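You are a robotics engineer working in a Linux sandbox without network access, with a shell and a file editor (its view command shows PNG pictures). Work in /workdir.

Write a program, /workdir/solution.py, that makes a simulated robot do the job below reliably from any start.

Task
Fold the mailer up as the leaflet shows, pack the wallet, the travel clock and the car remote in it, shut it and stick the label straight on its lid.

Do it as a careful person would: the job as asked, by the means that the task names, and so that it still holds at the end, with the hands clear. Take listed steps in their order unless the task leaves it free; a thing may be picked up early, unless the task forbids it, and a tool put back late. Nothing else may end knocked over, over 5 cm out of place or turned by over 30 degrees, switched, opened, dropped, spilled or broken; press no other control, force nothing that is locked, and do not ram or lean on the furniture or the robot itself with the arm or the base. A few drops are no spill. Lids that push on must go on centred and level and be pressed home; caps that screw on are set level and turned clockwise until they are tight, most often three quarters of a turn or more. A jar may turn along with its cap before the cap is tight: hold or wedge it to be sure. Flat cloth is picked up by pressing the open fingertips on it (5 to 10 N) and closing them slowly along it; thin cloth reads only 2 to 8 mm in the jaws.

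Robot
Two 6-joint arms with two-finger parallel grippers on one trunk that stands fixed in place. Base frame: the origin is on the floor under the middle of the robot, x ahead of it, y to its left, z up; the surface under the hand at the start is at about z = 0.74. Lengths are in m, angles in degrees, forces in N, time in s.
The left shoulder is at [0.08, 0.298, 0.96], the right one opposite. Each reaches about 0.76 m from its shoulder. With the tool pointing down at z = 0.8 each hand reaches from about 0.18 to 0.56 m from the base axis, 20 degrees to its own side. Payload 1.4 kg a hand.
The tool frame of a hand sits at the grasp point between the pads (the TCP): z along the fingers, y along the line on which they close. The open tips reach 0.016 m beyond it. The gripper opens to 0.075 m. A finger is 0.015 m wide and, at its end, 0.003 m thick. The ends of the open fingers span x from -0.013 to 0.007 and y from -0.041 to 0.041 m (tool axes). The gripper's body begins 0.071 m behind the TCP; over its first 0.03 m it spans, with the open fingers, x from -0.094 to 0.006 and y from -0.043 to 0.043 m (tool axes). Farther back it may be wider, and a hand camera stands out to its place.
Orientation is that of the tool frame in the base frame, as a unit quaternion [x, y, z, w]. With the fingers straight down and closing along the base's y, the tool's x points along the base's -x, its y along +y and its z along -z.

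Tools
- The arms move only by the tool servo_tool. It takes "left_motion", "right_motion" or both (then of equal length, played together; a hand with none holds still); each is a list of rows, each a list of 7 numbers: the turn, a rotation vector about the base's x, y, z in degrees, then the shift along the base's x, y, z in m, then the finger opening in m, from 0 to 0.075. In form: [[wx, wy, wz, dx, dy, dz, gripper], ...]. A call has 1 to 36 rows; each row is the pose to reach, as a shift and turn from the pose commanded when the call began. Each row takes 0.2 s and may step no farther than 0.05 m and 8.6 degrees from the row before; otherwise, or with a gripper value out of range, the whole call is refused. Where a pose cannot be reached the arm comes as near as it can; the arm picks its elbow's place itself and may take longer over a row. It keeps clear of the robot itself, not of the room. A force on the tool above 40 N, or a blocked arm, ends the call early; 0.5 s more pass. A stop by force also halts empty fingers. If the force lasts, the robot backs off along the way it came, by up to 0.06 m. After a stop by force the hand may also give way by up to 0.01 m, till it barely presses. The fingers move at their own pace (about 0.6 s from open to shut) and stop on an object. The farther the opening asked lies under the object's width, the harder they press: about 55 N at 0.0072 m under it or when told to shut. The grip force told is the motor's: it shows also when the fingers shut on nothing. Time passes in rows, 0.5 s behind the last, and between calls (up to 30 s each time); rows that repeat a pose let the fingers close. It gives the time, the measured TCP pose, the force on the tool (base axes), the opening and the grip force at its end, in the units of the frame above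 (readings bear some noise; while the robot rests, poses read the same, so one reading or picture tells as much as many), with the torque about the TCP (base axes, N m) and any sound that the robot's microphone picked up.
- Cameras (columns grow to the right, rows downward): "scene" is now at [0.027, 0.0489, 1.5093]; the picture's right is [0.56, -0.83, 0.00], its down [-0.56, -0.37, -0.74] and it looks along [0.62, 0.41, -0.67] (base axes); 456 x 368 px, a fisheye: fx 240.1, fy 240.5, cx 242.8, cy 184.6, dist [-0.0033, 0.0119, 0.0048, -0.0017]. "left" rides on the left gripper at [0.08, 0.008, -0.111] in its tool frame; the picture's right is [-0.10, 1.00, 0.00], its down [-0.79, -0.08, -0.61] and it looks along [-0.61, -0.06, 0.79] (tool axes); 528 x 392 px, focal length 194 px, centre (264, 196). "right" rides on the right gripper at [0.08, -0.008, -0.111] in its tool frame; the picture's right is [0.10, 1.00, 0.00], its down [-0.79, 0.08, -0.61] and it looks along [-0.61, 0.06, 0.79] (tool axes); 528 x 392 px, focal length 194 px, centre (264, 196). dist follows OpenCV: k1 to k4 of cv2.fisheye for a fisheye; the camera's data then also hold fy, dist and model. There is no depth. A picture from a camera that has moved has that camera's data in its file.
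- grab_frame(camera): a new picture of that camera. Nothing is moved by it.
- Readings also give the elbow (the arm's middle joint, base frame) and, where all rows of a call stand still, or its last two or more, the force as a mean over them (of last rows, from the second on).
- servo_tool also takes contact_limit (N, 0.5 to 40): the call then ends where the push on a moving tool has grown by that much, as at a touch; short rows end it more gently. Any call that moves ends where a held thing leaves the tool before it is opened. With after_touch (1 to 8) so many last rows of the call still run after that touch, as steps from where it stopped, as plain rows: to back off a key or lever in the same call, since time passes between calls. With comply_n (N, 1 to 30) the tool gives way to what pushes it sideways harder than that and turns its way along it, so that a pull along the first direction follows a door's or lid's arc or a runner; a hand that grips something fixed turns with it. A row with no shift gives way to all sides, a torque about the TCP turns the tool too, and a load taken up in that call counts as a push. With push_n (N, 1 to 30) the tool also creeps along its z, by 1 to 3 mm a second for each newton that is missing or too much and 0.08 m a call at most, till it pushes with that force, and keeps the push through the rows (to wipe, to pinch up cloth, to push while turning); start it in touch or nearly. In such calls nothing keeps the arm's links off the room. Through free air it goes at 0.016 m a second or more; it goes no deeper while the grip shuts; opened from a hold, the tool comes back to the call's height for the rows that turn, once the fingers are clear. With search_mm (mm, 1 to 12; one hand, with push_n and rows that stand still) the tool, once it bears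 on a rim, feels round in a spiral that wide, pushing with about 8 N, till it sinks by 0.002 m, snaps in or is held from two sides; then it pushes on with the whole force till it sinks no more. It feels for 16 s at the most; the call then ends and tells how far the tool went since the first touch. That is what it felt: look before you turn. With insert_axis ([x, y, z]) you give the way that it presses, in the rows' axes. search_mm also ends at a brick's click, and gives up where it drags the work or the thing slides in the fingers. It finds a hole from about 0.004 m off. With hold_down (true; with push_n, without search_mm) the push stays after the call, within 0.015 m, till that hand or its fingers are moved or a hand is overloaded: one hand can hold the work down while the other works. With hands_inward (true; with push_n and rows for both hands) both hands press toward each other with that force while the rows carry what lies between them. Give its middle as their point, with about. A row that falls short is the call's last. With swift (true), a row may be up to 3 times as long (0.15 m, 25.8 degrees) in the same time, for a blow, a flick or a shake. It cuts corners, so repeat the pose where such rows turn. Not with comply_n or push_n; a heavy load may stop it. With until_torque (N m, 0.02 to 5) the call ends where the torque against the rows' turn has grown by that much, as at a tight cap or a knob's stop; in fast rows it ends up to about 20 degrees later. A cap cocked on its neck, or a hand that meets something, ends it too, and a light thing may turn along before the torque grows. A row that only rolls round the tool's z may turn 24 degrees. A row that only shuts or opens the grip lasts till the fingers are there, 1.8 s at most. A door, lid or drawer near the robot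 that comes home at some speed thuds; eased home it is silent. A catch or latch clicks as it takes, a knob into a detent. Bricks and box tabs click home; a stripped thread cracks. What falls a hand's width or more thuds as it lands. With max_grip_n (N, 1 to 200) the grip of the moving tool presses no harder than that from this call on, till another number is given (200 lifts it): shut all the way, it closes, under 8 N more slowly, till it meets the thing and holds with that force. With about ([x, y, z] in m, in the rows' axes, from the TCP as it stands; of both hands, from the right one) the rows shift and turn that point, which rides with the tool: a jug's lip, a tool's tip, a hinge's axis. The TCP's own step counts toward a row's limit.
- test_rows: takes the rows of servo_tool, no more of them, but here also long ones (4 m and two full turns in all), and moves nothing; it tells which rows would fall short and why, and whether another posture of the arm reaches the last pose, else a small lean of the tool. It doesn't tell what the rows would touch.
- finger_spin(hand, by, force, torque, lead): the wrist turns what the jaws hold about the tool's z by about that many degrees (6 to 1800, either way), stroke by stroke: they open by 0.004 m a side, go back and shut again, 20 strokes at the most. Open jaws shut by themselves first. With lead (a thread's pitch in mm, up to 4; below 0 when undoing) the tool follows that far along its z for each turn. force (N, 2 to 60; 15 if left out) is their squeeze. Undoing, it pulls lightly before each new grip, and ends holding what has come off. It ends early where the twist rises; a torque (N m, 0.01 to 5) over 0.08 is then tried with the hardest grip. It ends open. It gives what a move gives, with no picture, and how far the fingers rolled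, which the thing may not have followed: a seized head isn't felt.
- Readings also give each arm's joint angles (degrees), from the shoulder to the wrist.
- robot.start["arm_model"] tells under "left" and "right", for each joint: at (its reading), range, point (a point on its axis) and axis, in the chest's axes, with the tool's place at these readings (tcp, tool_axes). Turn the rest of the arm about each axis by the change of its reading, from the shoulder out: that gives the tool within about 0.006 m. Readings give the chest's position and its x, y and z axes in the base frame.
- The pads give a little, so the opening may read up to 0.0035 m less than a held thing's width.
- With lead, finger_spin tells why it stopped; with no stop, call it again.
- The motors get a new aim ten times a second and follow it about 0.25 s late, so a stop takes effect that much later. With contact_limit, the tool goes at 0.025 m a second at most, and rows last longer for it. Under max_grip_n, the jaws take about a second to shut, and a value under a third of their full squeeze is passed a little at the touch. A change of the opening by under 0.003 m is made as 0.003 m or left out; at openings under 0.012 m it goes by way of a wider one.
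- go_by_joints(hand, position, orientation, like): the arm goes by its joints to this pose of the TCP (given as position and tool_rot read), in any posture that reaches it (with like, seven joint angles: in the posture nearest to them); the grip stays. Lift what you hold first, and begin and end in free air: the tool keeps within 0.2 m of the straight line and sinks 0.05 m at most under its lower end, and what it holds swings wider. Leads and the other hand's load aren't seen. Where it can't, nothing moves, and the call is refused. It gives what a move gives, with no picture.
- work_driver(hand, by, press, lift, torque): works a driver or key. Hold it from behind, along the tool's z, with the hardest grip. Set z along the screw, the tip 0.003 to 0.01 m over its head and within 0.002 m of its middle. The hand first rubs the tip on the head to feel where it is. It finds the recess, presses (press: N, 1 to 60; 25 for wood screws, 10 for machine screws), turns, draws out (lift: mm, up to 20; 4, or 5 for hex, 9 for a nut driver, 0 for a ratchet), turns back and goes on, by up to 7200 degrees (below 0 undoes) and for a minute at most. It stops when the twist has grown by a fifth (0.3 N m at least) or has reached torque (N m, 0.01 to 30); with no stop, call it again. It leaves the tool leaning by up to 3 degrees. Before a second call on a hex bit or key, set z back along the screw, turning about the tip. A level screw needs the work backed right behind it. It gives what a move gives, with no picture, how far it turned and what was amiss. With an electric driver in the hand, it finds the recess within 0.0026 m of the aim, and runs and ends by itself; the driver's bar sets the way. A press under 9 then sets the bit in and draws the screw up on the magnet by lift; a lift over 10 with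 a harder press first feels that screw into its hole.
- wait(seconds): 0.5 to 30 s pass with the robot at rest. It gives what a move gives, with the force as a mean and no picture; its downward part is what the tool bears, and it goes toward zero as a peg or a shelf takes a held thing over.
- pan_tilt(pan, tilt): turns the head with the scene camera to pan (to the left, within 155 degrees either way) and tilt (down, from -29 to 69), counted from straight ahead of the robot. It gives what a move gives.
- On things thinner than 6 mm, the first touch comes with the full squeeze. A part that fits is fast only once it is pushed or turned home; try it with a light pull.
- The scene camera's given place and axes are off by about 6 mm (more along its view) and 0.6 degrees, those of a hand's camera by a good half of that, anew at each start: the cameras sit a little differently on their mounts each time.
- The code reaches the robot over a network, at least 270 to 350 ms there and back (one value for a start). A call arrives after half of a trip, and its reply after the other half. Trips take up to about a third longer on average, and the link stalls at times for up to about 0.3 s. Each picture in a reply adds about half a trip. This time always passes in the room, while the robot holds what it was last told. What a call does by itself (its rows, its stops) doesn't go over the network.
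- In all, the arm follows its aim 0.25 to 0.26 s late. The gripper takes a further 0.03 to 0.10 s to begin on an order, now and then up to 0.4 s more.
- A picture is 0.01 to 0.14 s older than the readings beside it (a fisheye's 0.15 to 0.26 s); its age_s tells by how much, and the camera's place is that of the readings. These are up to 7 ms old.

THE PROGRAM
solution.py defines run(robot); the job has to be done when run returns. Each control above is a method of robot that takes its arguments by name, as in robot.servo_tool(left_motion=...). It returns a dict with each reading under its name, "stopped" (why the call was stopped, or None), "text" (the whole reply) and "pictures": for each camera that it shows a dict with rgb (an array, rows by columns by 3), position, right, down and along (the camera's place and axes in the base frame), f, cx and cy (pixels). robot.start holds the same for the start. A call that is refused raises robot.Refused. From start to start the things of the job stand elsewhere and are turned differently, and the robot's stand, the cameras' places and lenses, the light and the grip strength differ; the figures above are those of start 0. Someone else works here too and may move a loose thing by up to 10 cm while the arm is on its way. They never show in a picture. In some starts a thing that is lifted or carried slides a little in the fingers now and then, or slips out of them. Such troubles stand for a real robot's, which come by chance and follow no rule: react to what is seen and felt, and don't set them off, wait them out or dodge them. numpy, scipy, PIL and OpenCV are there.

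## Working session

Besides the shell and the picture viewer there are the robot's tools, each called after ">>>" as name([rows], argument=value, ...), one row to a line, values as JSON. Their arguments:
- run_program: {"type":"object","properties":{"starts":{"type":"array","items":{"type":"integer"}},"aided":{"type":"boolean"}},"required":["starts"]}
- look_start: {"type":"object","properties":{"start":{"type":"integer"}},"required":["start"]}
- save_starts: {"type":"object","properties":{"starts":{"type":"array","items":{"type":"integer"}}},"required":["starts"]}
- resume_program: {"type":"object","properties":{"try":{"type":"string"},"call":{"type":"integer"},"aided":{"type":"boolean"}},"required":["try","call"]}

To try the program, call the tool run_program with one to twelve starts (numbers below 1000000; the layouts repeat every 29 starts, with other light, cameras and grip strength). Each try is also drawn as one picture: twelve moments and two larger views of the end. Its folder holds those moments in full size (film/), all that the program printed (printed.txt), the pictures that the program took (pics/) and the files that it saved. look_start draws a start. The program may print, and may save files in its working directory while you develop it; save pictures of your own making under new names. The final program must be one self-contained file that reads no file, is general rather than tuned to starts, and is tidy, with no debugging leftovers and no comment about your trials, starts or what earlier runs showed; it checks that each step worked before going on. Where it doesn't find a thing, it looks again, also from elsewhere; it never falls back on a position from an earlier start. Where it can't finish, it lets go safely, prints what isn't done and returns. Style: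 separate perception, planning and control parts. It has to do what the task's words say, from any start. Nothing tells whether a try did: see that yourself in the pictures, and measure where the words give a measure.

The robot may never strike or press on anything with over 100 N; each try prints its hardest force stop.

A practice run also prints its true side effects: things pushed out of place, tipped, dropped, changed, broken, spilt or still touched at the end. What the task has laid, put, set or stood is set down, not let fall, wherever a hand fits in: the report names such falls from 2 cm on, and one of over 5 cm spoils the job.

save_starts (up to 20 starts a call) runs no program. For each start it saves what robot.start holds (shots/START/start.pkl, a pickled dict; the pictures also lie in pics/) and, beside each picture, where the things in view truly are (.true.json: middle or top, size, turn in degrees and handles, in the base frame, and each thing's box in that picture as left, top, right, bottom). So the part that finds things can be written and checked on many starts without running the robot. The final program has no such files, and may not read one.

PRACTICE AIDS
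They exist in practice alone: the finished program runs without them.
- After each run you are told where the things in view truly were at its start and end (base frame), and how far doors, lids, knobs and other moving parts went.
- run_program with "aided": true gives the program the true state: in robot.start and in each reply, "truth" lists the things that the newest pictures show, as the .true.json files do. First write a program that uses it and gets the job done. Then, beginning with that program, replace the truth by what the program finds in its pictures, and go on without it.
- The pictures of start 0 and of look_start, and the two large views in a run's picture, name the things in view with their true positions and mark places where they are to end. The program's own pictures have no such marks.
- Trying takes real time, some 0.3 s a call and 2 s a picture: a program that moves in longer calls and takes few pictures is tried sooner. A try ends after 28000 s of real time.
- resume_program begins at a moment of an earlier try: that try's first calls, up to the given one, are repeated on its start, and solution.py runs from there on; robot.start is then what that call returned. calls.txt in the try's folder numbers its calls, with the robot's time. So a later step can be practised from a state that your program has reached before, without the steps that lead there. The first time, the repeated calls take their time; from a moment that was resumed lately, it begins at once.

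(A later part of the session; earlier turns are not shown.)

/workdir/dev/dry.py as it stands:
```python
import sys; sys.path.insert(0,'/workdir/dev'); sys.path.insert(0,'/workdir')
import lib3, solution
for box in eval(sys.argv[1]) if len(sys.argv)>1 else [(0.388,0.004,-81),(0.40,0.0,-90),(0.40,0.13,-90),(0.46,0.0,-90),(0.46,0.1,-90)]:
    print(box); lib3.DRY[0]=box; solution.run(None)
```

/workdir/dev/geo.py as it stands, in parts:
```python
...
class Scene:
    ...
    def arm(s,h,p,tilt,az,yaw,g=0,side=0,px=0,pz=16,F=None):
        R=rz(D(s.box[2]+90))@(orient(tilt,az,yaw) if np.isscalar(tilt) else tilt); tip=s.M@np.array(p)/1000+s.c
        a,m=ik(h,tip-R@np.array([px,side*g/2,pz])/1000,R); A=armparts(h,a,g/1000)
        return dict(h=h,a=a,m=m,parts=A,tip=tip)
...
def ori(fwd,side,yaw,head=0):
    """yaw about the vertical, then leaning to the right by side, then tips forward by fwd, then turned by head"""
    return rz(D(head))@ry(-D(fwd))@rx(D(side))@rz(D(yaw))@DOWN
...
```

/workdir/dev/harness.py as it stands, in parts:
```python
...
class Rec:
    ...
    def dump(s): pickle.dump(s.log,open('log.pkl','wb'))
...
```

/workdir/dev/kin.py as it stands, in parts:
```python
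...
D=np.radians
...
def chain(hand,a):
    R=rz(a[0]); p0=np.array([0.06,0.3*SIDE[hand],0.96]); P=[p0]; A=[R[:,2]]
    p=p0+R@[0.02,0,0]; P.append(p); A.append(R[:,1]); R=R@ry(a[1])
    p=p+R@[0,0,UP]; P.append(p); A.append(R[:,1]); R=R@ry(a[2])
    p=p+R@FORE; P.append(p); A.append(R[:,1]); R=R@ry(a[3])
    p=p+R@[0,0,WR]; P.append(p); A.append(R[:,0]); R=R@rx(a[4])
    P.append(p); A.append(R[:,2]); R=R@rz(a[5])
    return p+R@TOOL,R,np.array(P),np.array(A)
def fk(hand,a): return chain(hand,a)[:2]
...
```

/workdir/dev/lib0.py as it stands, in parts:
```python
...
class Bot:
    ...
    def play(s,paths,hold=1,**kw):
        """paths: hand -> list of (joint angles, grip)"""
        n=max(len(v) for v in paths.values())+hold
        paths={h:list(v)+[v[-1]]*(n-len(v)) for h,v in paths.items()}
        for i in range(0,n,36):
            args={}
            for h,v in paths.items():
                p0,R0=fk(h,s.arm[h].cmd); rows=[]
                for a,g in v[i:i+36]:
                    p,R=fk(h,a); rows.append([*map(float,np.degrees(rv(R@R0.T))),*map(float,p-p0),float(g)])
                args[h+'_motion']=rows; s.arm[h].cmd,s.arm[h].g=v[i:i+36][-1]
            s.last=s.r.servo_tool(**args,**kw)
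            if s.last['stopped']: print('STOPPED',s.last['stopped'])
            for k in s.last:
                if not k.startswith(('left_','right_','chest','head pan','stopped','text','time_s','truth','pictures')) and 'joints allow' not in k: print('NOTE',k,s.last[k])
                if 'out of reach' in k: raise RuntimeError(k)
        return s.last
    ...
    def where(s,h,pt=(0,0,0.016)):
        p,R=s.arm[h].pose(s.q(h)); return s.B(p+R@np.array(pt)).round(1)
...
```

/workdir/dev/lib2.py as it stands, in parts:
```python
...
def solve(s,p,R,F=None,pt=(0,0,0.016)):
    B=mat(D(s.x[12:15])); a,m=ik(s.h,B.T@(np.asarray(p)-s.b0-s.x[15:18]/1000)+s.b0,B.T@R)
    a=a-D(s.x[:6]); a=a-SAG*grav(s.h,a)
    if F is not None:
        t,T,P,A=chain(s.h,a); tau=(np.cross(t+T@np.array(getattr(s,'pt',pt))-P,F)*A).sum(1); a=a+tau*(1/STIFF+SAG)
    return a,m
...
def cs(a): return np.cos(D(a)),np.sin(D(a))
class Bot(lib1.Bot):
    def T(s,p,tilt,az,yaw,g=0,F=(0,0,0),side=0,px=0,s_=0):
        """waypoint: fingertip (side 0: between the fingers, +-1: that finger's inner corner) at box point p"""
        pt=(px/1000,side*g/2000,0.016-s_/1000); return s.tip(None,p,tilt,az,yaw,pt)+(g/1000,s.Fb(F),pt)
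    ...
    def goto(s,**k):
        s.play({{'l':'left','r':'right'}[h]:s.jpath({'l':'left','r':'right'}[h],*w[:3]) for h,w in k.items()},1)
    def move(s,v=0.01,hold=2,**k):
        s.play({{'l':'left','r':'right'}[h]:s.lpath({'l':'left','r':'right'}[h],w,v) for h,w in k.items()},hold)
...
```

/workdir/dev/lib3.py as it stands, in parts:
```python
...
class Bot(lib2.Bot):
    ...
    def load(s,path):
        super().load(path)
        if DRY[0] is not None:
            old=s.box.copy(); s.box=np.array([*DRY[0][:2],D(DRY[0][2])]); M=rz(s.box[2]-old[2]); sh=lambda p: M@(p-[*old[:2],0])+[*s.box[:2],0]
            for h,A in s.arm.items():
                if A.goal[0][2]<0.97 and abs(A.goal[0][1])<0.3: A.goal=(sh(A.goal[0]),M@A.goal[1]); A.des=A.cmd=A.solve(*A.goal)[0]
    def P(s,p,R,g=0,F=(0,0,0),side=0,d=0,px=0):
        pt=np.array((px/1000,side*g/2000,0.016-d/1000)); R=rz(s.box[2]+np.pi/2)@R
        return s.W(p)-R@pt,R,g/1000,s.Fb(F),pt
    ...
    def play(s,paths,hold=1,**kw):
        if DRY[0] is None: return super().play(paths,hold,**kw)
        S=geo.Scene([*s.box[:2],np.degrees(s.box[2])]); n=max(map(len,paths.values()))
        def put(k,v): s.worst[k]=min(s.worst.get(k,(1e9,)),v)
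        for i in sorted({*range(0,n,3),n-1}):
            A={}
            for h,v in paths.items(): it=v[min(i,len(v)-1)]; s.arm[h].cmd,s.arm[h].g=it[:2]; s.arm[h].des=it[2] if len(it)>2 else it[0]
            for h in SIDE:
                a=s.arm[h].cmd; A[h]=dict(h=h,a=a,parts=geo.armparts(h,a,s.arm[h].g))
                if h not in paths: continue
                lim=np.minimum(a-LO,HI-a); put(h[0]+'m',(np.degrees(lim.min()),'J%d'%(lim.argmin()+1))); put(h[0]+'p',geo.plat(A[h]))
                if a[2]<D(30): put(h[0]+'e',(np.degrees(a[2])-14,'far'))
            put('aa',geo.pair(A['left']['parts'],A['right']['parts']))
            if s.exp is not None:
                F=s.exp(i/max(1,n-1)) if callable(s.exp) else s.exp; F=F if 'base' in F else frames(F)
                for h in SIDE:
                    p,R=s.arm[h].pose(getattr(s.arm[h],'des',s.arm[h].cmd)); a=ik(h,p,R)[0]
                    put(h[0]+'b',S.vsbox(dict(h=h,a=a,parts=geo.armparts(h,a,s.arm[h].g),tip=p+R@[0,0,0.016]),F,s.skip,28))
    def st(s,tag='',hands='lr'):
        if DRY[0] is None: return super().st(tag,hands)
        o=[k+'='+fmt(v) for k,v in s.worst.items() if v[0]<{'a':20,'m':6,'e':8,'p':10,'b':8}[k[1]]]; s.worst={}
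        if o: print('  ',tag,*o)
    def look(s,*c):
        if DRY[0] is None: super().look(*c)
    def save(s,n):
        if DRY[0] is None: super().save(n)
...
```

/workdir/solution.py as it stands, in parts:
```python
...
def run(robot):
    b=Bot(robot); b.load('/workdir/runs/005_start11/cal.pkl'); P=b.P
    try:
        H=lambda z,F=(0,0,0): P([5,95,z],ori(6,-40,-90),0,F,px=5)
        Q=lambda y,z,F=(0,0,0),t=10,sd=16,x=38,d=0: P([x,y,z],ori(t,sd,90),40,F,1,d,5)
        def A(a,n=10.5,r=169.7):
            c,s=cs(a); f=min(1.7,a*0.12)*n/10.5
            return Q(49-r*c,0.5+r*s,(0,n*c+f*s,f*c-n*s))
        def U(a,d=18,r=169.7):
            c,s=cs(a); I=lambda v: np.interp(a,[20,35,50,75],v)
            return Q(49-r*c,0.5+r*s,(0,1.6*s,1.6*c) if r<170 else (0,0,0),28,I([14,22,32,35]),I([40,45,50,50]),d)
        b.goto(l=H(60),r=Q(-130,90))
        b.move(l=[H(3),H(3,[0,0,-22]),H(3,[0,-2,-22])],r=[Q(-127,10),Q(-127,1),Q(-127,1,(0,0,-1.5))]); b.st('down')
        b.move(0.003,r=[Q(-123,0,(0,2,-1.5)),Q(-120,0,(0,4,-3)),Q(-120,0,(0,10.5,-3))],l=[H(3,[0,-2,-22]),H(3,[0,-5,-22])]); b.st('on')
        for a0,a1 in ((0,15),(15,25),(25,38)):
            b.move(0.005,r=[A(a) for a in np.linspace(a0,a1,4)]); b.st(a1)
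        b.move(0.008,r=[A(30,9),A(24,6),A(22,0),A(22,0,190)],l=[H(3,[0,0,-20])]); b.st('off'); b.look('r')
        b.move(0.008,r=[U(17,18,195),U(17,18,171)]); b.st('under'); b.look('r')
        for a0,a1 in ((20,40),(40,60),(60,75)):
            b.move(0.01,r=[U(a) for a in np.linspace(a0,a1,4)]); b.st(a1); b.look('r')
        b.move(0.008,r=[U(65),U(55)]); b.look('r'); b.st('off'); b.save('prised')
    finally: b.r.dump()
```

>>> resume_program(try="005_start11", call=25, aided=true)

```text
start 11: the program crashed; ended at 84 s after 9 calls; force stops 0; side effects: none; picture: runs/031_start11/film.png
truly, at the start (base frame, m): mailer middle [0.388, 0.004, 0.741], turned -81.0 degrees; wallet middle [0.401, 0.49, 0.748], turned 153.0 degrees; mailer inside top [0.392, 0.005, 0.743], turned -81.0 degrees; travel clock middle [0.325, 0.33, 0.748], turned 50.0 degrees; car remote middle [0.535, -0.195, 0.748], turned 34.0 degrees; label middle [0.376, -0.354, 0.815], turned -106.0 degrees; mailer left inner wall middle [0.355, 0.213, 0.741], turned to -0.0 degrees (shut 90.0, open 0.0); mailer left wall top middle [0.361, 0.175, 0.741], turned to -0.0 degrees (shut 90.0, open 0.0); mailer left outer wall middle [0.367, 0.137, 0.741], turned to -0.0 degrees (shut 90.0, open 0.0); label feeder middle [0.422, -0.367, 0.777], turned -106.0 degrees; mailer left back ear middle [0.451, 0.133, 0.741], turned to 0.0 degrees (shut 90.0, open 0.0); mailer left front ear middle [0.288, 0.107, 0.741], turned to -0.0 degrees (shut 90.0, open 0.0); mailer left lid wing middle [0.534, 0.142, 0.741], turned to 0.0 degrees (shut 90.0, open 0.0); mailer back wall middle [0.471, 0.018, 0.741], turned to -0.0 degrees (shut 90.0, open 0.0); mailer front wall middle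 [0.305, -0.009, 0.741], turned to 0.0 degrees (shut 90.0, open 0.0); mailer lid middle [0.553, 0.031, 0.741], turned to -0.0 degrees (shut 90.0, open 0.0)
truly, at the end (base frame, m): mailer middle [0.395, 0.002, 0.742], turned -81.0 degrees; wallet middle [0.401, 0.49, 0.748], turned 153.0 degrees; mailer inside top [0.399, 0.003, 0.743], turned -81.0 degrees; travel clock middle [0.325, 0.33, 0.748], turned 50.0 degrees; car remote middle [0.535, -0.195, 0.748], turned 34.0 degrees; label middle [0.376, -0.354, 0.815], turned -106.0 degrees; mailer back wall middle [0.478, 0.015, 0.742], turned to -0.0 degrees (shut 90.0, open 0.0); mailer lid middle [0.56, 0.028, 0.741], turned to 0.0 degrees (shut 90.0, open 0.0); mailer front wall middle [0.312, -0.011, 0.742], turned to -0.0 degrees (shut 90.0, open 0.0); mailer right back ear middle [0.495, -0.1, 0.742], turned to 0.0 degrees (shut 90.0, open 0.0); mailer right lid wing middle [0.576, -0.084, 0.742], turned to 0.0 degrees (shut 90.0, open 0.0); mailer left back ear middle [0.459, 0.13, 0.742], turned to 0.0 degrees (shut 90.0, open 0.0); mailer left lid wing middle [0.542, 0.139, 0.742], turned to 0.0 degrees (shut 90.0, open 0.0); mailer right front ear middle [0.331, -0.126, 0.742], turned to 0.0 degrees (shut 90.0, open 0.0); mailer tuck flap middle [0.639, 0.04, 0.742], turned to -0.0 degrees (shut 90.0, open 0.0); mailer right outer wall middle [0.415, -0.13, 0.742], turned to 0.0 degrees (shut 90.0, open 0.0)
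truly, parts that move: mailer left inner wall turns from 90 (shut) to 0 (open) degrees: -0 at the start, -0 to -0 on the way, -0 at the end; mailer left wall top turns from 90 (shut) to 0 (open) degrees: -0 at the start, -0 to -0 on the way, -0 at the end; mailer left outer wall turns from 90 (shut) to 0 (open) degrees: -0 at the start, -0 to -0 on the way, -0 at the end; mailer left back ear turns from 90 (shut) to 0 (open) degrees: 0 at the start, 0 to 0 on the way, 0 at the end; mailer left front ear turns from 90 (shut) to 0 (open) degrees: -0 at the start, -0 to -0 on the way, -0 at the end; mailer left lid wing turns from 90 (shut) to 0 (open) degrees: 0 at the start, 0 to 0 on the way, 0 at the end; mailer back wall turns from 90 (shut) to 0 (open) degrees: -0 at the start, -0 to 0.1 on the way, -0 at the end; mailer front wall turns from 90 (shut) to 0 (open) degrees: 0 at the start, 0 to 0 on the way, -0 at the end
down l [ 0 84 -7] [-4  0 26] r [  39 -129    1] [-1  0  4]  [0 0 2] 0 0
STOPPED stopped in row 8 (left hand): the arm was blocked (hand on something outside); the commanded pose is now the measured one
NOTE stops so far 1
on l [ 8 92  3] [-3  2 25] r [  41 -119    1] [  0 -10   0]  [0 1 2] 0 0
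NOTE stops so far 1
15 l [ 8 92  3] [-1 -1  2] r [  42 -107   52] [-1  0 -2]  [0 1 2] 0 0
NOTE stops so far 1
25 l [ 8 92  3] [-1 -1  2] r [  46 -106   72] [ 0  0 -1]  [0 1 2] 0 0
NOTE stops so far 1
38 l [ 8 92  3] [-1 -1  2] r [ 52 -96  95] [ 1 -2  0]  [0 1 2] 0 0
NOTE stops so far 1
off l [ 13 127   4] [ 0 -1  1] r [  50 -184   53] [-1  2 -1]  [3 7 2] 0 0
NOTE right hand out of reach, approached as far as the arm can row 3 (row 3: the arm would meet the robot's body; short by 0.011 m and 5.0 degrees)
Traceback (most recent call last):
  File "solution.py", line 20, in run
    b.move(0.008,r=[U(17,18,195),U(17,18,171)]); b.st('under'); b.look('r')
    ~~~~~~^^^^^^^^^^^^^^^^^^^^^^^^^^^^^^^^^^^^^
  File "/workdir/dev/lib2.py", line 25, in move
    s.play({{'l':'left','r':'right'}[h]:s.lpath({'l':'left','r':'right'}[h],w,v) for h,w in k.items()},hold)
    ~~~~~~^^^^^^^^^^^^^^^^^^^^^^^^^^^^^^^^^^^^^^^^^^^^^^^^^^^^^^^^^^^^^^^^^^^^^^^^^^^^^^^^^^^^^^^^^^^^^^^^^^
  File "/workdir/dev/lib3.py", line 23, in play
    if DRY[0] is None: return super().play(paths,hold,**kw)
                              ~~~~~~~~~~~~^^^^^^^^^^^^^^^^^
  File "/workdir/dev/lib1.py", line 15, in play
    return super().play(out,hold,**kw)
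           ~~~~~~~~~~~~^^^^^^^^^^^^^^^
  File "/workdir/dev/lib0.py", line 62, in play
    if 'out of reach' in k: raise RuntimeError(k)
                            ^^^^^^^^^^^^^^^^^^^^^
RuntimeError: right hand out of reach, approached as far as the arm can
```

```bash
cd /workdir; cat > dev/d2.py <<'E'
import sys; sys.path.insert(0,'/workdir/dev')
from lib3 import *
b=Bot(None); b.load('/workdir/runs/005_start11/cal.pkl'); P=b.P
def show(h,w):
    A=b.arm[h]; A.pt=w[4]; a=A.solve(w[0],w[1],w[3])[0]; a0=A.solve(w[0],w[1])[0]; t,T,PP,AX=chain(h,a0); tau=(np.cross(t+T@w[4]-PP,w[3])*AX).sum(1)
    am=a0+tau*SAG; p,R=fk(h,a); p0,R0=fk(h,am); print('d',((p-p0)*1000).round(),round(np.linalg.norm(p-p0)*1000),'rot',np.degrees(np.linalg.norm(rv(R@R0.T))).round(1),'dq',np.degrees(a-am).round(1),'tau',tau.round(1))
show('left',P([5,95,3],ori(6,-40,-90),0,(0,-5,-22),px=5))
show('left',P([5,95,3],ori(6,-38,-90),0,(0,-2,-22),px=5))
show('left',P([15,95,3],ori(3,-38,-90),0,(0,-4,-20),px=5))
show('left',P([15,95,3],ori(0,-20,-90),0,(0,-4,-20),px=5))
show('left',P([15,95,3],ori(0,-20,-90),0,(5,-4,-20),px=5))
show('left',P([15,95,3],ori(0,-35,-90),0,(5,-4,-20),px=5))
show('right',P([38,-120,0],ori(10,16,90),40,(0,10.5,-3),1,0,5))
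show('right',P([38,-120,0],ori(10,0,90),40,(0,13,-3),1,0,5))
E
python3 dev/d2.py; python3 - <<'E'
import pickle
L=pickle.load(open('/workdir/runs/031_start11/log.pkl','rb'))
print(L[3][2]['text']); print(len(L[3][1]['left_motion']))
E
```

```text
d [-114.   57.  -88.] 155 rot 26.2 dq [-1.3  8.3  5.8 11.2 -1.8 -1.9] tau [-1.8 11.6  8.   3.1 -0.4 -0.4]
d [-93.  57. -85.] 139 rot 22.6 dq [-0.5  8.   5.1  8.9 -3.2 -1.1] tau [-0.7 11.1  7.1  2.5 -0.6 -0.2]
d [-95.  50. -82.] 135 rot 22.2 dq [-1.   7.6  5.1  8.9 -2.1 -1.3] tau [-1.4 10.6  7.1  2.5 -0.4 -0.3]
d [-75.  35. -75.] 111 rot 17.2 dq [-1.   7.6  4.5  4.7  1.4 -1. ] tau [-1.4 10.6  6.3  1.3  0.3 -0.2]
d [-69.   6. -70.] 99 rot 13.7 dq [-2.4  7.1  3.7  1.6  4.7 -1. ] tau [-3.3  9.9  5.2  0.4  0.9 -0.2]
d [-82.  22. -73.] 112 rot 16.8 dq [-2.4  7.1  4.1  4.9  1.  -1. ] tau [-3.3  9.9  5.7  1.4  0.2 -0.2]
d [50. 14. 26.] 58 rot 11.6 dq [-1.7 -0.5 -2.1 -6.7  6.2 -2.7] tau [-2.3 -0.7 -2.9 -1.9  1.2 -0.5]
d [55. 20. 27.] 64 rot 13.1 dq [-2.  -0.7 -2.3 -8.   7.7 -3.2] tau [-2.9 -0.9 -3.2 -2.2  1.5 -0.6]
time_s: 68.9
left_position: [0.4789, 0.0162, 0.7591]
left_tool_rot: [0.625, 0.692, -0.198, 0.301]
left_contact_force: [-0.9, 1.5, 2.0]
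left_mean force: [1.39, 3.02, 24.81]
left_ft_torque: [-0.11, -0.02, -0.06]
left_width: 0.0
left_gripper_force: 43.3
left_joint angles: [27.9, 47.4, 0.0, 97.1, 4.0, 60.2, -47.6]
left_elbow: [0.2489, 0.1999, 1.1389]
right_position: [0.2942, -0.0409, 0.7646]
right_tool_rot: [0.778, -0.605, -0.033, -0.169]
right_contact_force: [0.1, 1.0, 0.4]
right_mean force: [-9.41, -2.02, 0.3]
right_ft_torque: [0.01, 0.1, -0.01]
right_width: 0.04
right_gripper_force: 0.0
right_joint angles: [51.7, 25.7, 0.0, 128.9, 6.0, 86.1, -51.9]
right_elbow: [0.1431, -0.194, 1.1982]
left joints allow a turn about the tool's z of: [70.0, -170.0]
right joints allow a turn about the tool's z of: [180.0, -60.0]
chest position: [-0.0001, 0.0002, 0.96]
chest axes: [[1.0, 0.0, 0.0], [0.0, 1.0, 0.0], [0.0, 0.0, 1.0]]
head pan, tilt: [0.1, 61.9]
stops so far: 1
stopped in row 8 (left hand): the arm was blocked (hand on something outside); the commanded pose is now the measured one
8
```

```bash
cd /workdir; python3 - <<'E'
s=open('solution.py').read()
s=s.replace("10.5","9").replace("[0,-2,-22]","[3,-1,-20]").replace("[0,-5,-22]","[3,-4,-20]").replace("[0,0,-22]","[3,0,-20]").replace("[0,0,-20]","[3,0,-20]").replace("ori(6,-40,-90)","ori(4,-37,-90)")
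open('solution.py','w').write(s)
s=open('dev/lib0.py').read()
s=s.replace("if s.last['stopped']: print('STOPPED',s.last['stopped'])","if s.last['stopped']: raise RuntimeError(s.last['stopped'])")
open('dev/lib0.py','w').write(s)
s=open('dev/lib3.py').read()
s=s.replace("                if a[2]<D(30)","                d=np.linalg.norm(fk(h,a)[0]-fk(h,s.arm[h].des)[0])*1000; put(h[0]+'o',(140-d,'offset'))\n                if a[2]<D(30)").replace("'b':8}","'b':8,'o':10}")
open('dev/lib3.py','w').write(s)
E
python3 dev/dry.py
```

```text
(0.388, 0.004, -81)
   on lo=6:offset aa=10:rail/f-
   15 aa=9:rail/f-
   under rp=6:rail
(0.4, 0.0, -90)
   on lo=2:offset aa=11:rail/f-
   15 aa=10:rail/f-
(0.4, 0.13, -90)
   on aa=16:rail/f-
   15 aa=9:rail/f-
   25 aa=15:rail/f-
   38 aa=11:fore/j5
   off aa=14:fore/j5
(0.46, 0.0, -90)
   down lo=5:offset
   on lo=-11:offset aa=13:rail/f-
   15 aa=12:rail/f-
   25 aa=18:fore/f-
   38 aa=18:fore/f-
   off lo=-0:offset
(0.46, 0.1, -90)
   on lo=5:offset aa=9:rail/f-
   15 aa=8:rail/f-
   25 aa=14:fore/j5
   38 aa=9:fore/f-
   off aa=11:fore/f-
```

>>> resume_program(try="005_start11", call=25, aided=true)

```text
start 11: the program ran to its end; ended at 98 s after 18 calls; force stops 0; side effects: post box back is still touched; picture: runs/032_start11/film.png
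truly, at the start (base frame, m): mailer middle [0.388, 0.004, 0.741], turned -81.0 degrees; wallet middle [0.401, 0.49, 0.748], turned 153.0 degrees; mailer inside top [0.392, 0.005, 0.743], turned -81.0 degrees; travel clock middle [0.325, 0.33, 0.748], turned 50.0 degrees; car remote middle [0.535, -0.195, 0.748], turned 34.0 degrees; label middle [0.376, -0.354, 0.815], turned -106.0 degrees; mailer left inner wall middle [0.355, 0.213, 0.741], turned to -0.0 degrees (shut 90.0, open 0.0); mailer left wall top middle [0.361, 0.175, 0.741], turned to -0.0 degrees (shut 90.0, open 0.0); mailer left outer wall middle [0.367, 0.137, 0.741], turned to -0.0 degrees (shut 90.0, open 0.0); label feeder middle [0.422, -0.367, 0.777], turned -106.0 degrees; mailer left back ear middle [0.451, 0.133, 0.741], turned to 0.0 degrees (shut 90.0, open 0.0); mailer left front ear middle [0.288, 0.107, 0.741], turned to -0.0 degrees (shut 90.0, open 0.0); mailer left lid wing middle [0.534, 0.142, 0.741], turned to 0.0 degrees (shut 90.0, open 0.0); mailer back wall middle [0.471, 0.018, 0.741], turned to -0.0 degrees (shut 90.0, open 0.0); mailer front wall middle [0.305, -0.009, 0.741], turned to 0.0 degrees (shut 90.0, open 0.0); mailer lid middle [0.553, 0.031, 0.741], turned to -0.0 degrees (shut 90.0, open 0.0)
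truly, at the end (base frame, m): mailer middle [0.388, 0.004, 0.742], turned -81.0 degrees; wallet middle [0.401, 0.49, 0.748], turned 153.0 degrees; mailer inside top [0.392, 0.005, 0.743], turned -81.0 degrees; travel clock middle [0.325, 0.33, 0.748], turned 50.0 degrees; mailer back wall middle [0.472, 0.018, 0.741], turned to 0.2 degrees (shut 90.0, open 0.0); mailer lid middle [0.553, 0.031, 0.742], turned to 0.1 degrees (shut 90.0, open 0.0); mailer left back ear middle [0.451, 0.132, 0.742], turned to 0.0 degrees (shut 90.0, open 0.0); mailer left lid wing middle [0.534, 0.142, 0.742], turned to 0.0 degrees (shut 90.0, open 0.0); mailer right lid wing middle [0.57, -0.081, 0.742], turned to 0.0 degrees (shut 90.0, open 0.0); mailer tuck flap middle [0.631, 0.043, 0.742], turned to -0.0 degrees (shut 90.0, open 0.0); mailer left outer wall middle [0.367, 0.136, 0.742], turned to 0.0 degrees (shut 90.0, open 0.0); mailer right outer wall middle [0.409, -0.128, 0.742], turned to 0.0 degrees (shut 90.0, open 0.0); mailer front wall middle [0.305, -0.009, 0.742], turned to -0.5 degrees (shut 90.0, open 0.0); mailer right front ear middle [0.325, -0.124, 0.742], turned to -0.0 degrees (shut 90.0, open 0.0); mailer left wall top middle [0.36, 0.175, 0.742], turned to 0.0 degrees (shut 90.0, open 0.0); mailer left front ear middle [0.287, 0.106, 0.742], turned to -0.0 degrees (shut 90.0, open 0.0)
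truly, parts that move: mailer left inner wall turns from 90 (shut) to 0 (open) degrees: -0 at the start, -0 to -0 on the way, -0 at the end; mailer left wall top turns from 90 (shut) to 0 (open) degrees: -0 at the start, -0 to -0 on the way, 0 at the end; mailer left outer wall turns from 90 (shut) to 0 (open) degrees: -0 at the start, -0 to -0 on the way, 0 at the end; mailer left back ear turns from 90 (shut) to 0 (open) degrees: 0 at the start, 0 to 0 on the way, 0 at the end; mailer left front ear turns from 90 (shut) to 0 (open) degrees: -0 at the start, -0 to -0 on the way, -0 at the end; mailer left lid wing turns from 90 (shut) to 0 (open) degrees: 0 at the start, 0 to 0 on the way, 0 at the end; mailer back wall turns from 90 (shut) to 0 (open) degrees: -0 at the start, -0 to 12.6 on the way, 0.2 at the end; mailer front wall turns from 90 (shut) to 0 (open) degrees: 0 at the start, -0.5 to 7 on the way, -0.5 at the end
down l [ 4 88 -1] [-6 -1 23] r [  40 -130    1] [ 0 -1  3]  [0 0 2] 0 0
on l [ 4 84 -3] [-5  2 23] r [  41 -115    2] [ 0 -8  2]  [0 0 2] 0 0
15 l [ 4 84 -3] [-5  2 23] r [  42 -108   47] [-1 -8 -2] bw=13 fw=7 row=1 [ 0  1 12] 0 13
25 l [ 4 84 -3] [-5  2 23] r [ 34 -57  88] [ 0  0 -1]  [0 0 2] 0 0
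38 l [ 4 84 -3] [-5  2 23] r [ 40 -45 112] [ 1 -2  0]  [0 0 2] 0 0
off l [ 5 89 -1] [-5 -2 22] r [  39 -128   71] [-2  2 -1]  [0 0 2] 0 0
under l [ 5 89 -1] [-5 -2 23] r [  40 -115   51] [ 1 -2  1]  [0 0 2] 0 0
40 l [ 5 89 -1] [-5 -2 23] r [ 44 -72 117] [-2  1 -1]  [0 0 2] 0 0
60 l [ 5 89 -1] [-5 -2 23] r [ 50 -26 155] [ 1 -3 -1]  [0 0 2] 0 0
75 l [ 5 89 -1] [-5 -2 23] r [ 51  13 171] [ 1 -2  0]  [0 0 2] 0 0
off l [ 5 89 -1] [-5 -2 22] r [ 49 -39 147] [0 1 0]  [0 0 2] 0 0
CHECKPOINT prised 43
```

```bash
cd /workdir; cat > solution.py <<'E'
import sys; sys.path.insert(0,'/workdir/dev')
from lib3 import *
def run(robot):
    b=Bot(robot); b.load('/workdir/runs/005_start11/cal.pkl'); P=b.P
    try:
        H=lambda z,F=(0,0,0): P([5,100,z],ori(4,-36,-90),0,F,px=5)
        Q=lambda y,z,F=(0,0,0),t=9,sd=25,x=42,d=0,g=25: P([x,y,z],ori(t,sd,90),g,F,1,d,5)
        def A(a,n=8,r=169.7):
            c,s=cs(a); f=min(1.7,a*0.12)*n/8
            return Q(49-r*c,0.5+r*s,(0,n*c+f*s,f*c-n*s),9-0.75*a)
        def U(a,d=14,r=169.7):
            c,s=cs(a); I=lambda v: np.interp(a,[20,35,50,75],v)
            return Q(49-r*c,0.5+r*s,(0,1.6*s,1.6*c) if r<170 else (0,0,0),28,I([20,25,32,35]),I([42,45,50,50]),d,40)
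        b.goto(l=H(60),r=Q(-130,90))
        b.move(l=[H(3),H(3,[3,0,-18]),H(3,[3,-1,-18])],r=[Q(-127,10),Q(-127,1),Q(-127,1,(0,0,-1.5))]); b.st('down')
        b.move(0.003,r=[Q(-123,0,(0,2,-1.5)),Q(-120,0,(0,4,-3)),Q(-120,0,(0,8,-3))],l=[H(3,[3,-1,-18]),H(3,[3,-3,-18])]); b.st('on')
        for a0,a1 in ((0,15),(15,21),(21,28)):
            b.move(0.005,r=[A(a) for a in np.linspace(a0,a1,4)]); b.st(a1)
        b.move(0.008,r=[A(20,7),A(13,4),A(11,0),A(11,0,190)],l=[H(3,[3,0,-18])]); b.st('off'); b.look('r')
        b.move(0.008,r=[U(8,14,195),U(8,14,171)]); b.st('under'); b.look('r')
        for a0,a1 in ((10,40),(40,60),(60,75)):
            b.move(0.01,r=[U(a) for a in np.linspace(a0,a1,4)]); b.st(a1); b.look('r')
        b.move(0.008,r=[U(65),U(55)]); b.look('r'); b.st('off'); b.save('prised')
    finally: b.r.dump()
E
time python3 dev/dry.py
```

```text
(0.388, 0.004, -81)
   under rp=5:rail
(0.4, 0.0, -90)
(0.4, 0.13, -90)
(0.46, 0.0, -90)
   on lo=7:offset
(0.46, 0.1, -90)
real	0m2.065s
user	0m2.033s
sys	0m0.081s
```

>>> resume_program(try="005_start11", call=25, aided=true)

```text
start 11: the program ran to its end; ended at 98 s after 18 calls; force stops 0; side effects: post box back is still touched; picture: runs/033_start11/film.png
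truly, at the start (base frame, m): mailer middle [0.388, 0.004, 0.741], turned -81.0 degrees; wallet middle [0.401, 0.49, 0.748], turned 153.0 degrees; mailer inside top [0.392, 0.005, 0.743], turned -81.0 degrees; travel clock middle [0.325, 0.33, 0.748], turned 50.0 degrees; car remote middle [0.535, -0.195, 0.748], turned 34.0 degrees; label middle [0.376, -0.354, 0.815], turned -106.0 degrees; mailer left inner wall middle [0.355, 0.213, 0.741], turned to -0.0 degrees (shut 90.0, open 0.0); mailer left wall top middle [0.361, 0.175, 0.741], turned to -0.0 degrees (shut 90.0, open 0.0); mailer left outer wall middle [0.367, 0.137, 0.741], turned to -0.0 degrees (shut 90.0, open 0.0); label feeder middle [0.422, -0.367, 0.777], turned -106.0 degrees; mailer left back ear middle [0.451, 0.133, 0.741], turned to 0.0 degrees (shut 90.0, open 0.0); mailer left front ear middle [0.288, 0.107, 0.741], turned to -0.0 degrees (shut 90.0, open 0.0); mailer left lid wing middle [0.534, 0.142, 0.741], turned to 0.0 degrees (shut 90.0, open 0.0); mailer back wall middle [0.471, 0.018, 0.741], turned to -0.0 degrees (shut 90.0, open 0.0); mailer front wall middle [0.305, -0.009, 0.741], turned to 0.0 degrees (shut 90.0, open 0.0); mailer lid middle [0.553, 0.031, 0.741], turned to -0.0 degrees (shut 90.0, open 0.0)
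truly, at the end (base frame, m): mailer middle [0.388, 0.004, 0.742], turned -81.0 degrees; wallet middle [0.401, 0.49, 0.748], turned 153.0 degrees; mailer inside top [0.392, 0.005, 0.743], turned -81.0 degrees; travel clock middle [0.325, 0.33, 0.748], turned 50.0 degrees; mailer back wall middle [0.472, 0.018, 0.741], turned to 0.1 degrees (shut 90.0, open 0.0); mailer lid middle [0.554, 0.031, 0.742], turned to 0.2 degrees (shut 90.0, open 0.0); mailer left back ear middle [0.452, 0.132, 0.742], turned to 0.0 degrees (shut 90.0, open 0.0); mailer left lid wing middle [0.534, 0.142, 0.742], turned to 0.0 degrees (shut 90.0, open 0.0); mailer right lid wing middle [0.571, -0.081, 0.742], turned to 0.0 degrees (shut 90.0, open 0.0); mailer tuck flap middle [0.632, 0.044, 0.742], turned to -0.0 degrees (shut 90.0, open 0.0); mailer left outer wall middle [0.367, 0.136, 0.742], turned to 0.2 degrees (shut 90.0, open 0.0); mailer right outer wall middle [0.41, -0.128, 0.742], turned to 0.1 degrees (shut 90.0, open 0.0); mailer front wall middle [0.305, -0.01, 0.742], turned to -0.4 degrees (shut 90.0, open 0.0); mailer right front ear middle [0.325, -0.124, 0.742], turned to -0.0 degrees (shut 90.0, open 0.0); mailer left wall top middle [0.361, 0.175, 0.742], turned to -0.0 degrees (shut 90.0, open 0.0); mailer left front ear middle [0.288, 0.106, 0.742], turned to 0.0 degrees (shut 90.0, open 0.0)
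truly, parts that move: mailer left inner wall turns from 90 (shut) to 0 (open) degrees: -0 at the start, -0 to -0 on the way, -0 at the end; mailer left wall top turns from 90 (shut) to 0 (open) degrees: -0 at the start, -0 to -0 on the way, -0 at the end; mailer left outer wall turns from 90 (shut) to 0 (open) degrees: -0 at the start, -0 to 0.2 on the way, 0.2 at the end; mailer left back ear turns from 90 (shut) to 0 (open) degrees: 0 at the start, 0 to 0 on the way, 0 at the end; mailer left front ear turns from 90 (shut) to 0 (open) degrees: -0 at the start, -0 to -0 on the way, 0 at the end; mailer left lid wing turns from 90 (shut) to 0 (open) degrees: 0 at the start, 0 to 0 on the way, 0 at the end; mailer back wall turns from 90 (shut) to 0 (open) degrees: -0 at the start, -0 to 12.4 on the way, 0.1 at the end; mailer front wall turns from 90 (shut) to 0 (open) degrees: 0 at the start, -0.4 to 6.3 on the way, -0.4 at the end
down l [ 6 93 -1] [-4  0 21] r [  44 -129    1] [ 0 -1  4]  [0 0 2] 0 0
on l [ 6 92 -1] [-4  1 20] r [  48 -114    2] [ 0 -6  3]  [0 0 2] 0 0
15 l [ 6 92 -1] [-4  1 21] r [  48 -108   46] [ 1 -9  0] bw=12 fw=6 [ 0  2 12] 0 13
21 l [ 6 92 -1] [-4  1 21] r [ 38 -56  70] [ 1 -3  0]  [0 0 2] 0 0
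28 l [ 6 92 -1] [-4  1 21] r [ 41 -49  82] [ 0 -2  0]  [0 0 2] 0 0
off l [ 6 95  0] [-4 -2 20] r [  43 -139   36] [-1  2 -1]  [0 0 2] 0 0
under l [ 6 94 -1] [-4 -2 21] r [  41 -120   24] [ 0 -1  1]  [0 0 2] 0 0
40 l [ 6 95  0] [-4 -2 20] r [ 44 -72 116] [-1  0 -1]  [0 0 2] 0 0
60 l [ 6 95  0] [-4 -2 20] r [ 49 -26 155] [ 0 -1  0]  [0 0 2] 0 0
75 l [ 6 95  0] [-5 -2 21] r [ 52  13 171] [ 1 -3  0]  [0 0 2] 0 0
off l [ 6 95  0] [-4 -2 20] r [ 49 -40 147] [-1  3  0]  [0 0 2] 0 0
CHECKPOINT prised 43
```

```bash
cd /workdir; cat > solution.py <<'E'
import sys; sys.path.insert(0,'/workdir/dev')
from lib3 import *
def run(robot):
    b=Bot(robot); b.load('/workdir/runs/005_start11/cal.pkl'); P=b.P
    try:
        H=lambda z,F=(0,0,0): P([5,105,z],ori(0,-38,-90),0,F,px=5)
        b.goto(l=H(60),r=P([40,-130,90],ori(12,20,90),25))
        b.move(l=[H(3),H(3,[3,0,-19]),H(3,[3,-3,-19])])
        for t,sd,N in [(9,20,4),(9,20,5.5),(9,20,7),(9,20,10),(5,20,7),(14,20,7),(14,0,5.5),(14,0,8)]:
            Q=lambda y,z,F=(0,0,0): P([42,y,z],ori(t,sd,90),25,F,1,0,5*np.sign(sd))
            def A(a,n=N,r=169.7):
                c,s=cs(a); f=min(1.7,a*0.12)
                return Q(49-r*c,0.5+r*s,(0,n*c+f*s,f*c-n*s))
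            b.move(r=[Q(-127,10),Q(-127,1),Q(-127,1,(0,0,-1.5))],hold=0)
            b.move(0.003,r=[Q(-123,0,(0,2,-1.5)),Q(-120,0,(0,4,-3)),Q(-120,0,(0,N,-3)),A(0),A(3)]); o=[]
            for a in np.arange(6,23,1.5):
                b.move(0.005,r=[A(a)],hold=0)
                if robot:
                    g=b.ang(); bw,fw=g['bw'],g['fw']
                    if bw<2+0.2*a: break
                    o.append('%.1f/%.1f/%.1f'%(bw,fw,b.where('right',b.arm['right'].pt)[2]-1.5-98*np.sin(D(bw))-71.7*np.sin(D(bw+fw))))
            print(t,sd,N,*o[::2][:-1],*o[-2:])
            b.move(0.008,r=[A(a/2),A(2),Q(-122,6),Q(-130,10)],hold=0); b.st('','r')
            if robot and b.ang()['bw']>1.5: break
    finally: b.r.dump()
E
time python3 dev/dry.py "[(0.388,0.004,-81)]"
```

```text
(0.388, 0.004, -81)
9 20 4
9 20 5.5
9 20 7
9 20 10
5 20 7
14 20 7
14 0 5.5
14 0 8
real	0m1.980s
user	0m1.820s
sys	0m0.127s
```

>>> resume_program(try="005_start11", call=25, aided=true)

```text
start 11: the program ran to its end; ended at 124 s after 38 calls; force stops 0; side effects: post box back is still touched; picture: runs/034_start11/film.png
truly, at the start (base frame, m): mailer middle [0.388, 0.004, 0.741], turned -81.0 degrees; wallet middle [0.401, 0.49, 0.748], turned 153.0 degrees; mailer inside top [0.392, 0.005, 0.743], turned -81.0 degrees; travel clock middle [0.325, 0.33, 0.748], turned 50.0 degrees; car remote middle [0.535, -0.195, 0.748], turned 34.0 degrees; label middle [0.376, -0.354, 0.815], turned -106.0 degrees; mailer left inner wall middle [0.355, 0.213, 0.741], turned to -0.0 degrees (shut 90.0, open 0.0); mailer left wall top middle [0.361, 0.175, 0.741], turned to -0.0 degrees (shut 90.0, open 0.0); mailer left outer wall middle [0.367, 0.137, 0.741],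 turned to -0.0 degrees (shut 90.0, open 0.0); label feeder middle [0.422, -0.367, 0.777], turned -106.0 degrees; mailer left back ear middle [0.451, 0.133, 0.741], turned to 0.0 degrees (shut 90.0, open 0.0); mailer left front ear middle [0.288, 0.107, 0.741], turned to -0.0 degrees (shut 90.0, open 0.0); mailer left lid wing middle [0.534, 0.142, 0.741], turned to 0.0 degrees (shut 90.0, open 0.0); mailer back wall middle [0.471, 0.018, 0.741], turned to -0.0 degrees (shut 90.0, open 0.0); mailer front wall middle [0.305, -0.009, 0.741], turned to 0.0 degrees (shut 90.0, open 0.0); mailer lid middle [0.553, 0.031, 0.741], turned to -0.0 degrees (shut 90.0, open 0.0)
truly, at the end (base frame, m): mailer middle [0.39, 0.003, 0.743], turned -80.0 degrees; wallet middle [0.401, 0.49, 0.748], turned 153.0 degrees; mailer inside top [0.394, 0.003, 0.745], turned -80.0 degrees; travel clock middle [0.325, 0.33, 0.748], turned 50.0 degrees; car remote middle [0.535, -0.195, 0.748], turned 34.0 degrees; mailer back wall middle [0.473, 0.017, 0.741], turned to 2.2 degrees (shut 90.0, open 0.0); mailer front wall middle [0.307, -0.012, 0.747], turned to 0.3 degrees (shut 90.0, open 0.0); mailer lid middle [0.555, 0.031, 0.742], turned to 0.3 degrees (shut 90.0, open 0.0); mailer right front ear middle [0.328, -0.126, 0.747], turned to 0.0 degrees (shut 90.0, open 0.0); mailer left back ear middle [0.452, 0.131, 0.742], turned to 0.1 degrees (shut 90.0, open 0.0); mailer right back ear middle [0.492, -0.098, 0.742], turned to 0.1 degrees (shut 90.0, open 0.0); mailer left lid wing middle [0.535, 0.142, 0.742], turned to 0.1 degrees (shut 90.0, open 0.0); mailer right lid wing middle [0.573, -0.08, 0.742], turned to 0.1 degrees (shut 90.0, open 0.0); mailer tuck flap middle [0.633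, 0.045, 0.742], turned to -0.0 degrees (shut 90.0, open 0.0); mailer right outer wall middle [0.413, -0.13, 0.744], turned to 0.7 degrees (shut 90.0, open 0.0); mailer left front ear middle [0.288, 0.103, 0.747], turned to 0.0 degrees (shut 90.0, open 0.0)
truly, parts that move: mailer left inner wall turns from 90 (shut) to 0 (open) degrees: -0 at the start, -0 to -0 on the way, -0 at the end; mailer left wall top turns from 90 (shut) to 0 (open) degrees: -0 at the start, -0 to -0 on the way, -0 at the end; mailer left outer wall turns from 90 (shut) to 0 (open) degrees: -0 at the start, -0 to -0 on the way, -0 at the end; mailer left back ear turns from 90 (shut) to 0 (open) degrees: 0 at the start, 0 to 0.1 on the way, 0.1 at the end; mailer left front ear turns from 90 (shut) to 0 (open) degrees: -0 at the start, -0 to -0 on the way, 0 at the end; mailer left lid wing turns from 90 (shut) to 0 (open) degrees: 0 at the start, 0 to 0.1 on the way, 0.1 at the end; mailer back wall turns from 90 (shut) to 0 (open) degrees: -0 at the start, -0 to 18.6 on the way, 2.2 at the end; mailer front wall turns from 90 (shut) to 0 (open) degrees: 0 at the start, 0 to 8.5 on the way, 0.3 at the end
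9 20 4 5.0/2.0/0.4 7.5/3.1/0.7 8.7/3.8/0.9
 r [  43 -131    9] [0 2 1]  [0 0 2] 0 0
9 20 5.5 5.1/2.0/0.3 7.6/3.2/0.6 8.9/4.0/0.6 10.0/4.6/1.5
 r [  44 -131   10] [ 0  1 -2]  [0 0 2] 0 0
9 20 7
 r [  42 -130   10] [-1  0  0]  [0 1 2] 0 0
9 20 10 5.4/2.5/1.0 7.8/3.9/0.9 10.4/5.6/1.0 12.6/6.7/0.8 14.8/8.1/1.2 17.2/8.5/1.1 18.6/8.5/1.3
 r [  44 -132    9] [ 0  1 -1] bw=2 row=1 [1 2 3] 1 2
```

```bash
cd /workdir; cat > solution.py <<'E'
import sys; sys.path.insert(0,'/workdir/dev')
from lib3 import *
def run(robot):
    b=Bot(robot); b.load('/workdir/runs/005_start11/cal.pkl'); P=b.P
    try:
        H=lambda z,F=(0,0,0): P([5,105,z],ori(0,-38,-90),0,F,px=5)
        b.goto(l=H(60),r=P([40,-130,90],ori(12,20,90),25))
        b.move(l=[H(3),H(3,[3,0,-17]),H(3,[3,-1,-17])])
        for t,sd,N,Z in [(10,0,4,3),(6,0,4,3),(3,0,4,3),(16,0,4,3),(10,0,4,12),(6,0,4,12),(3,0,4,12),(6,20,4,12),(3,20,4,12),(3,20,4,3),(10,-12,4,3),(10,35,4,3),(10,20,4,3)]:
            Q=lambda y,z,F=(0,0,0): P([42,y,z],ori(t,sd,90),25,F,1,0,5*np.sign(sd))
            def A(a,n=N,r=169.7):
                c,s=cs(a); f=min(1.7,a*0.12)
                return Q(49-r*c,0.5+r*s,(0,n*c+f*s,f*c-n*s))
            b.move(r=[Q(-127,10),Q(-127,1),Q(-127,1,(0,0,-1.5))],hold=0)
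            b.move(0.003,r=[Q(-123,0,(0,2,-1.5)),Q(-120,0,(0,4,-3)),Q(-120,0,(0,N+0.4*Z,-Z)),Q(-120,0,(0,N,-3)),A(0),A(3)]); o=[]
            for a in np.arange(6,17,1.5):
                b.move(0.005,r=[A(a)],hold=0)
                if robot:
                    g=b.ang(); bw,fw=g['bw'],g['fw']
                    if bw<2+0.2*a: break
                    o.append('%.1f/%.1f/%.1f'%(bw,fw,b.where('right',b.arm['right'].pt)[2]-1.5-98*np.sin(D(bw))-71.7*np.sin(D(bw+fw))))
            print(t,sd,N,Z,*o[:1],*o[-1:],end='')
            b.move(0.008,r=[A(a/2),A(2),Q(-122,6),Q(-130,10)],hold=0); b.st('','')
    finally: b.r.dump()
E
time python3 dev/dry.py "[(0.388,0.004,-81)]"
```

```text
(0.388, 0.004, -81)
10 0 4 36 0 4 33 0 4 316 0 4 310 0 4 126 0 4 123 0 4 126 20 4 123 20 4 123 20 4 310 -12 4 310 35 4 310 20 4 3
real	0m1.960s
user	0m1.938s
sys	0m0.091s
```

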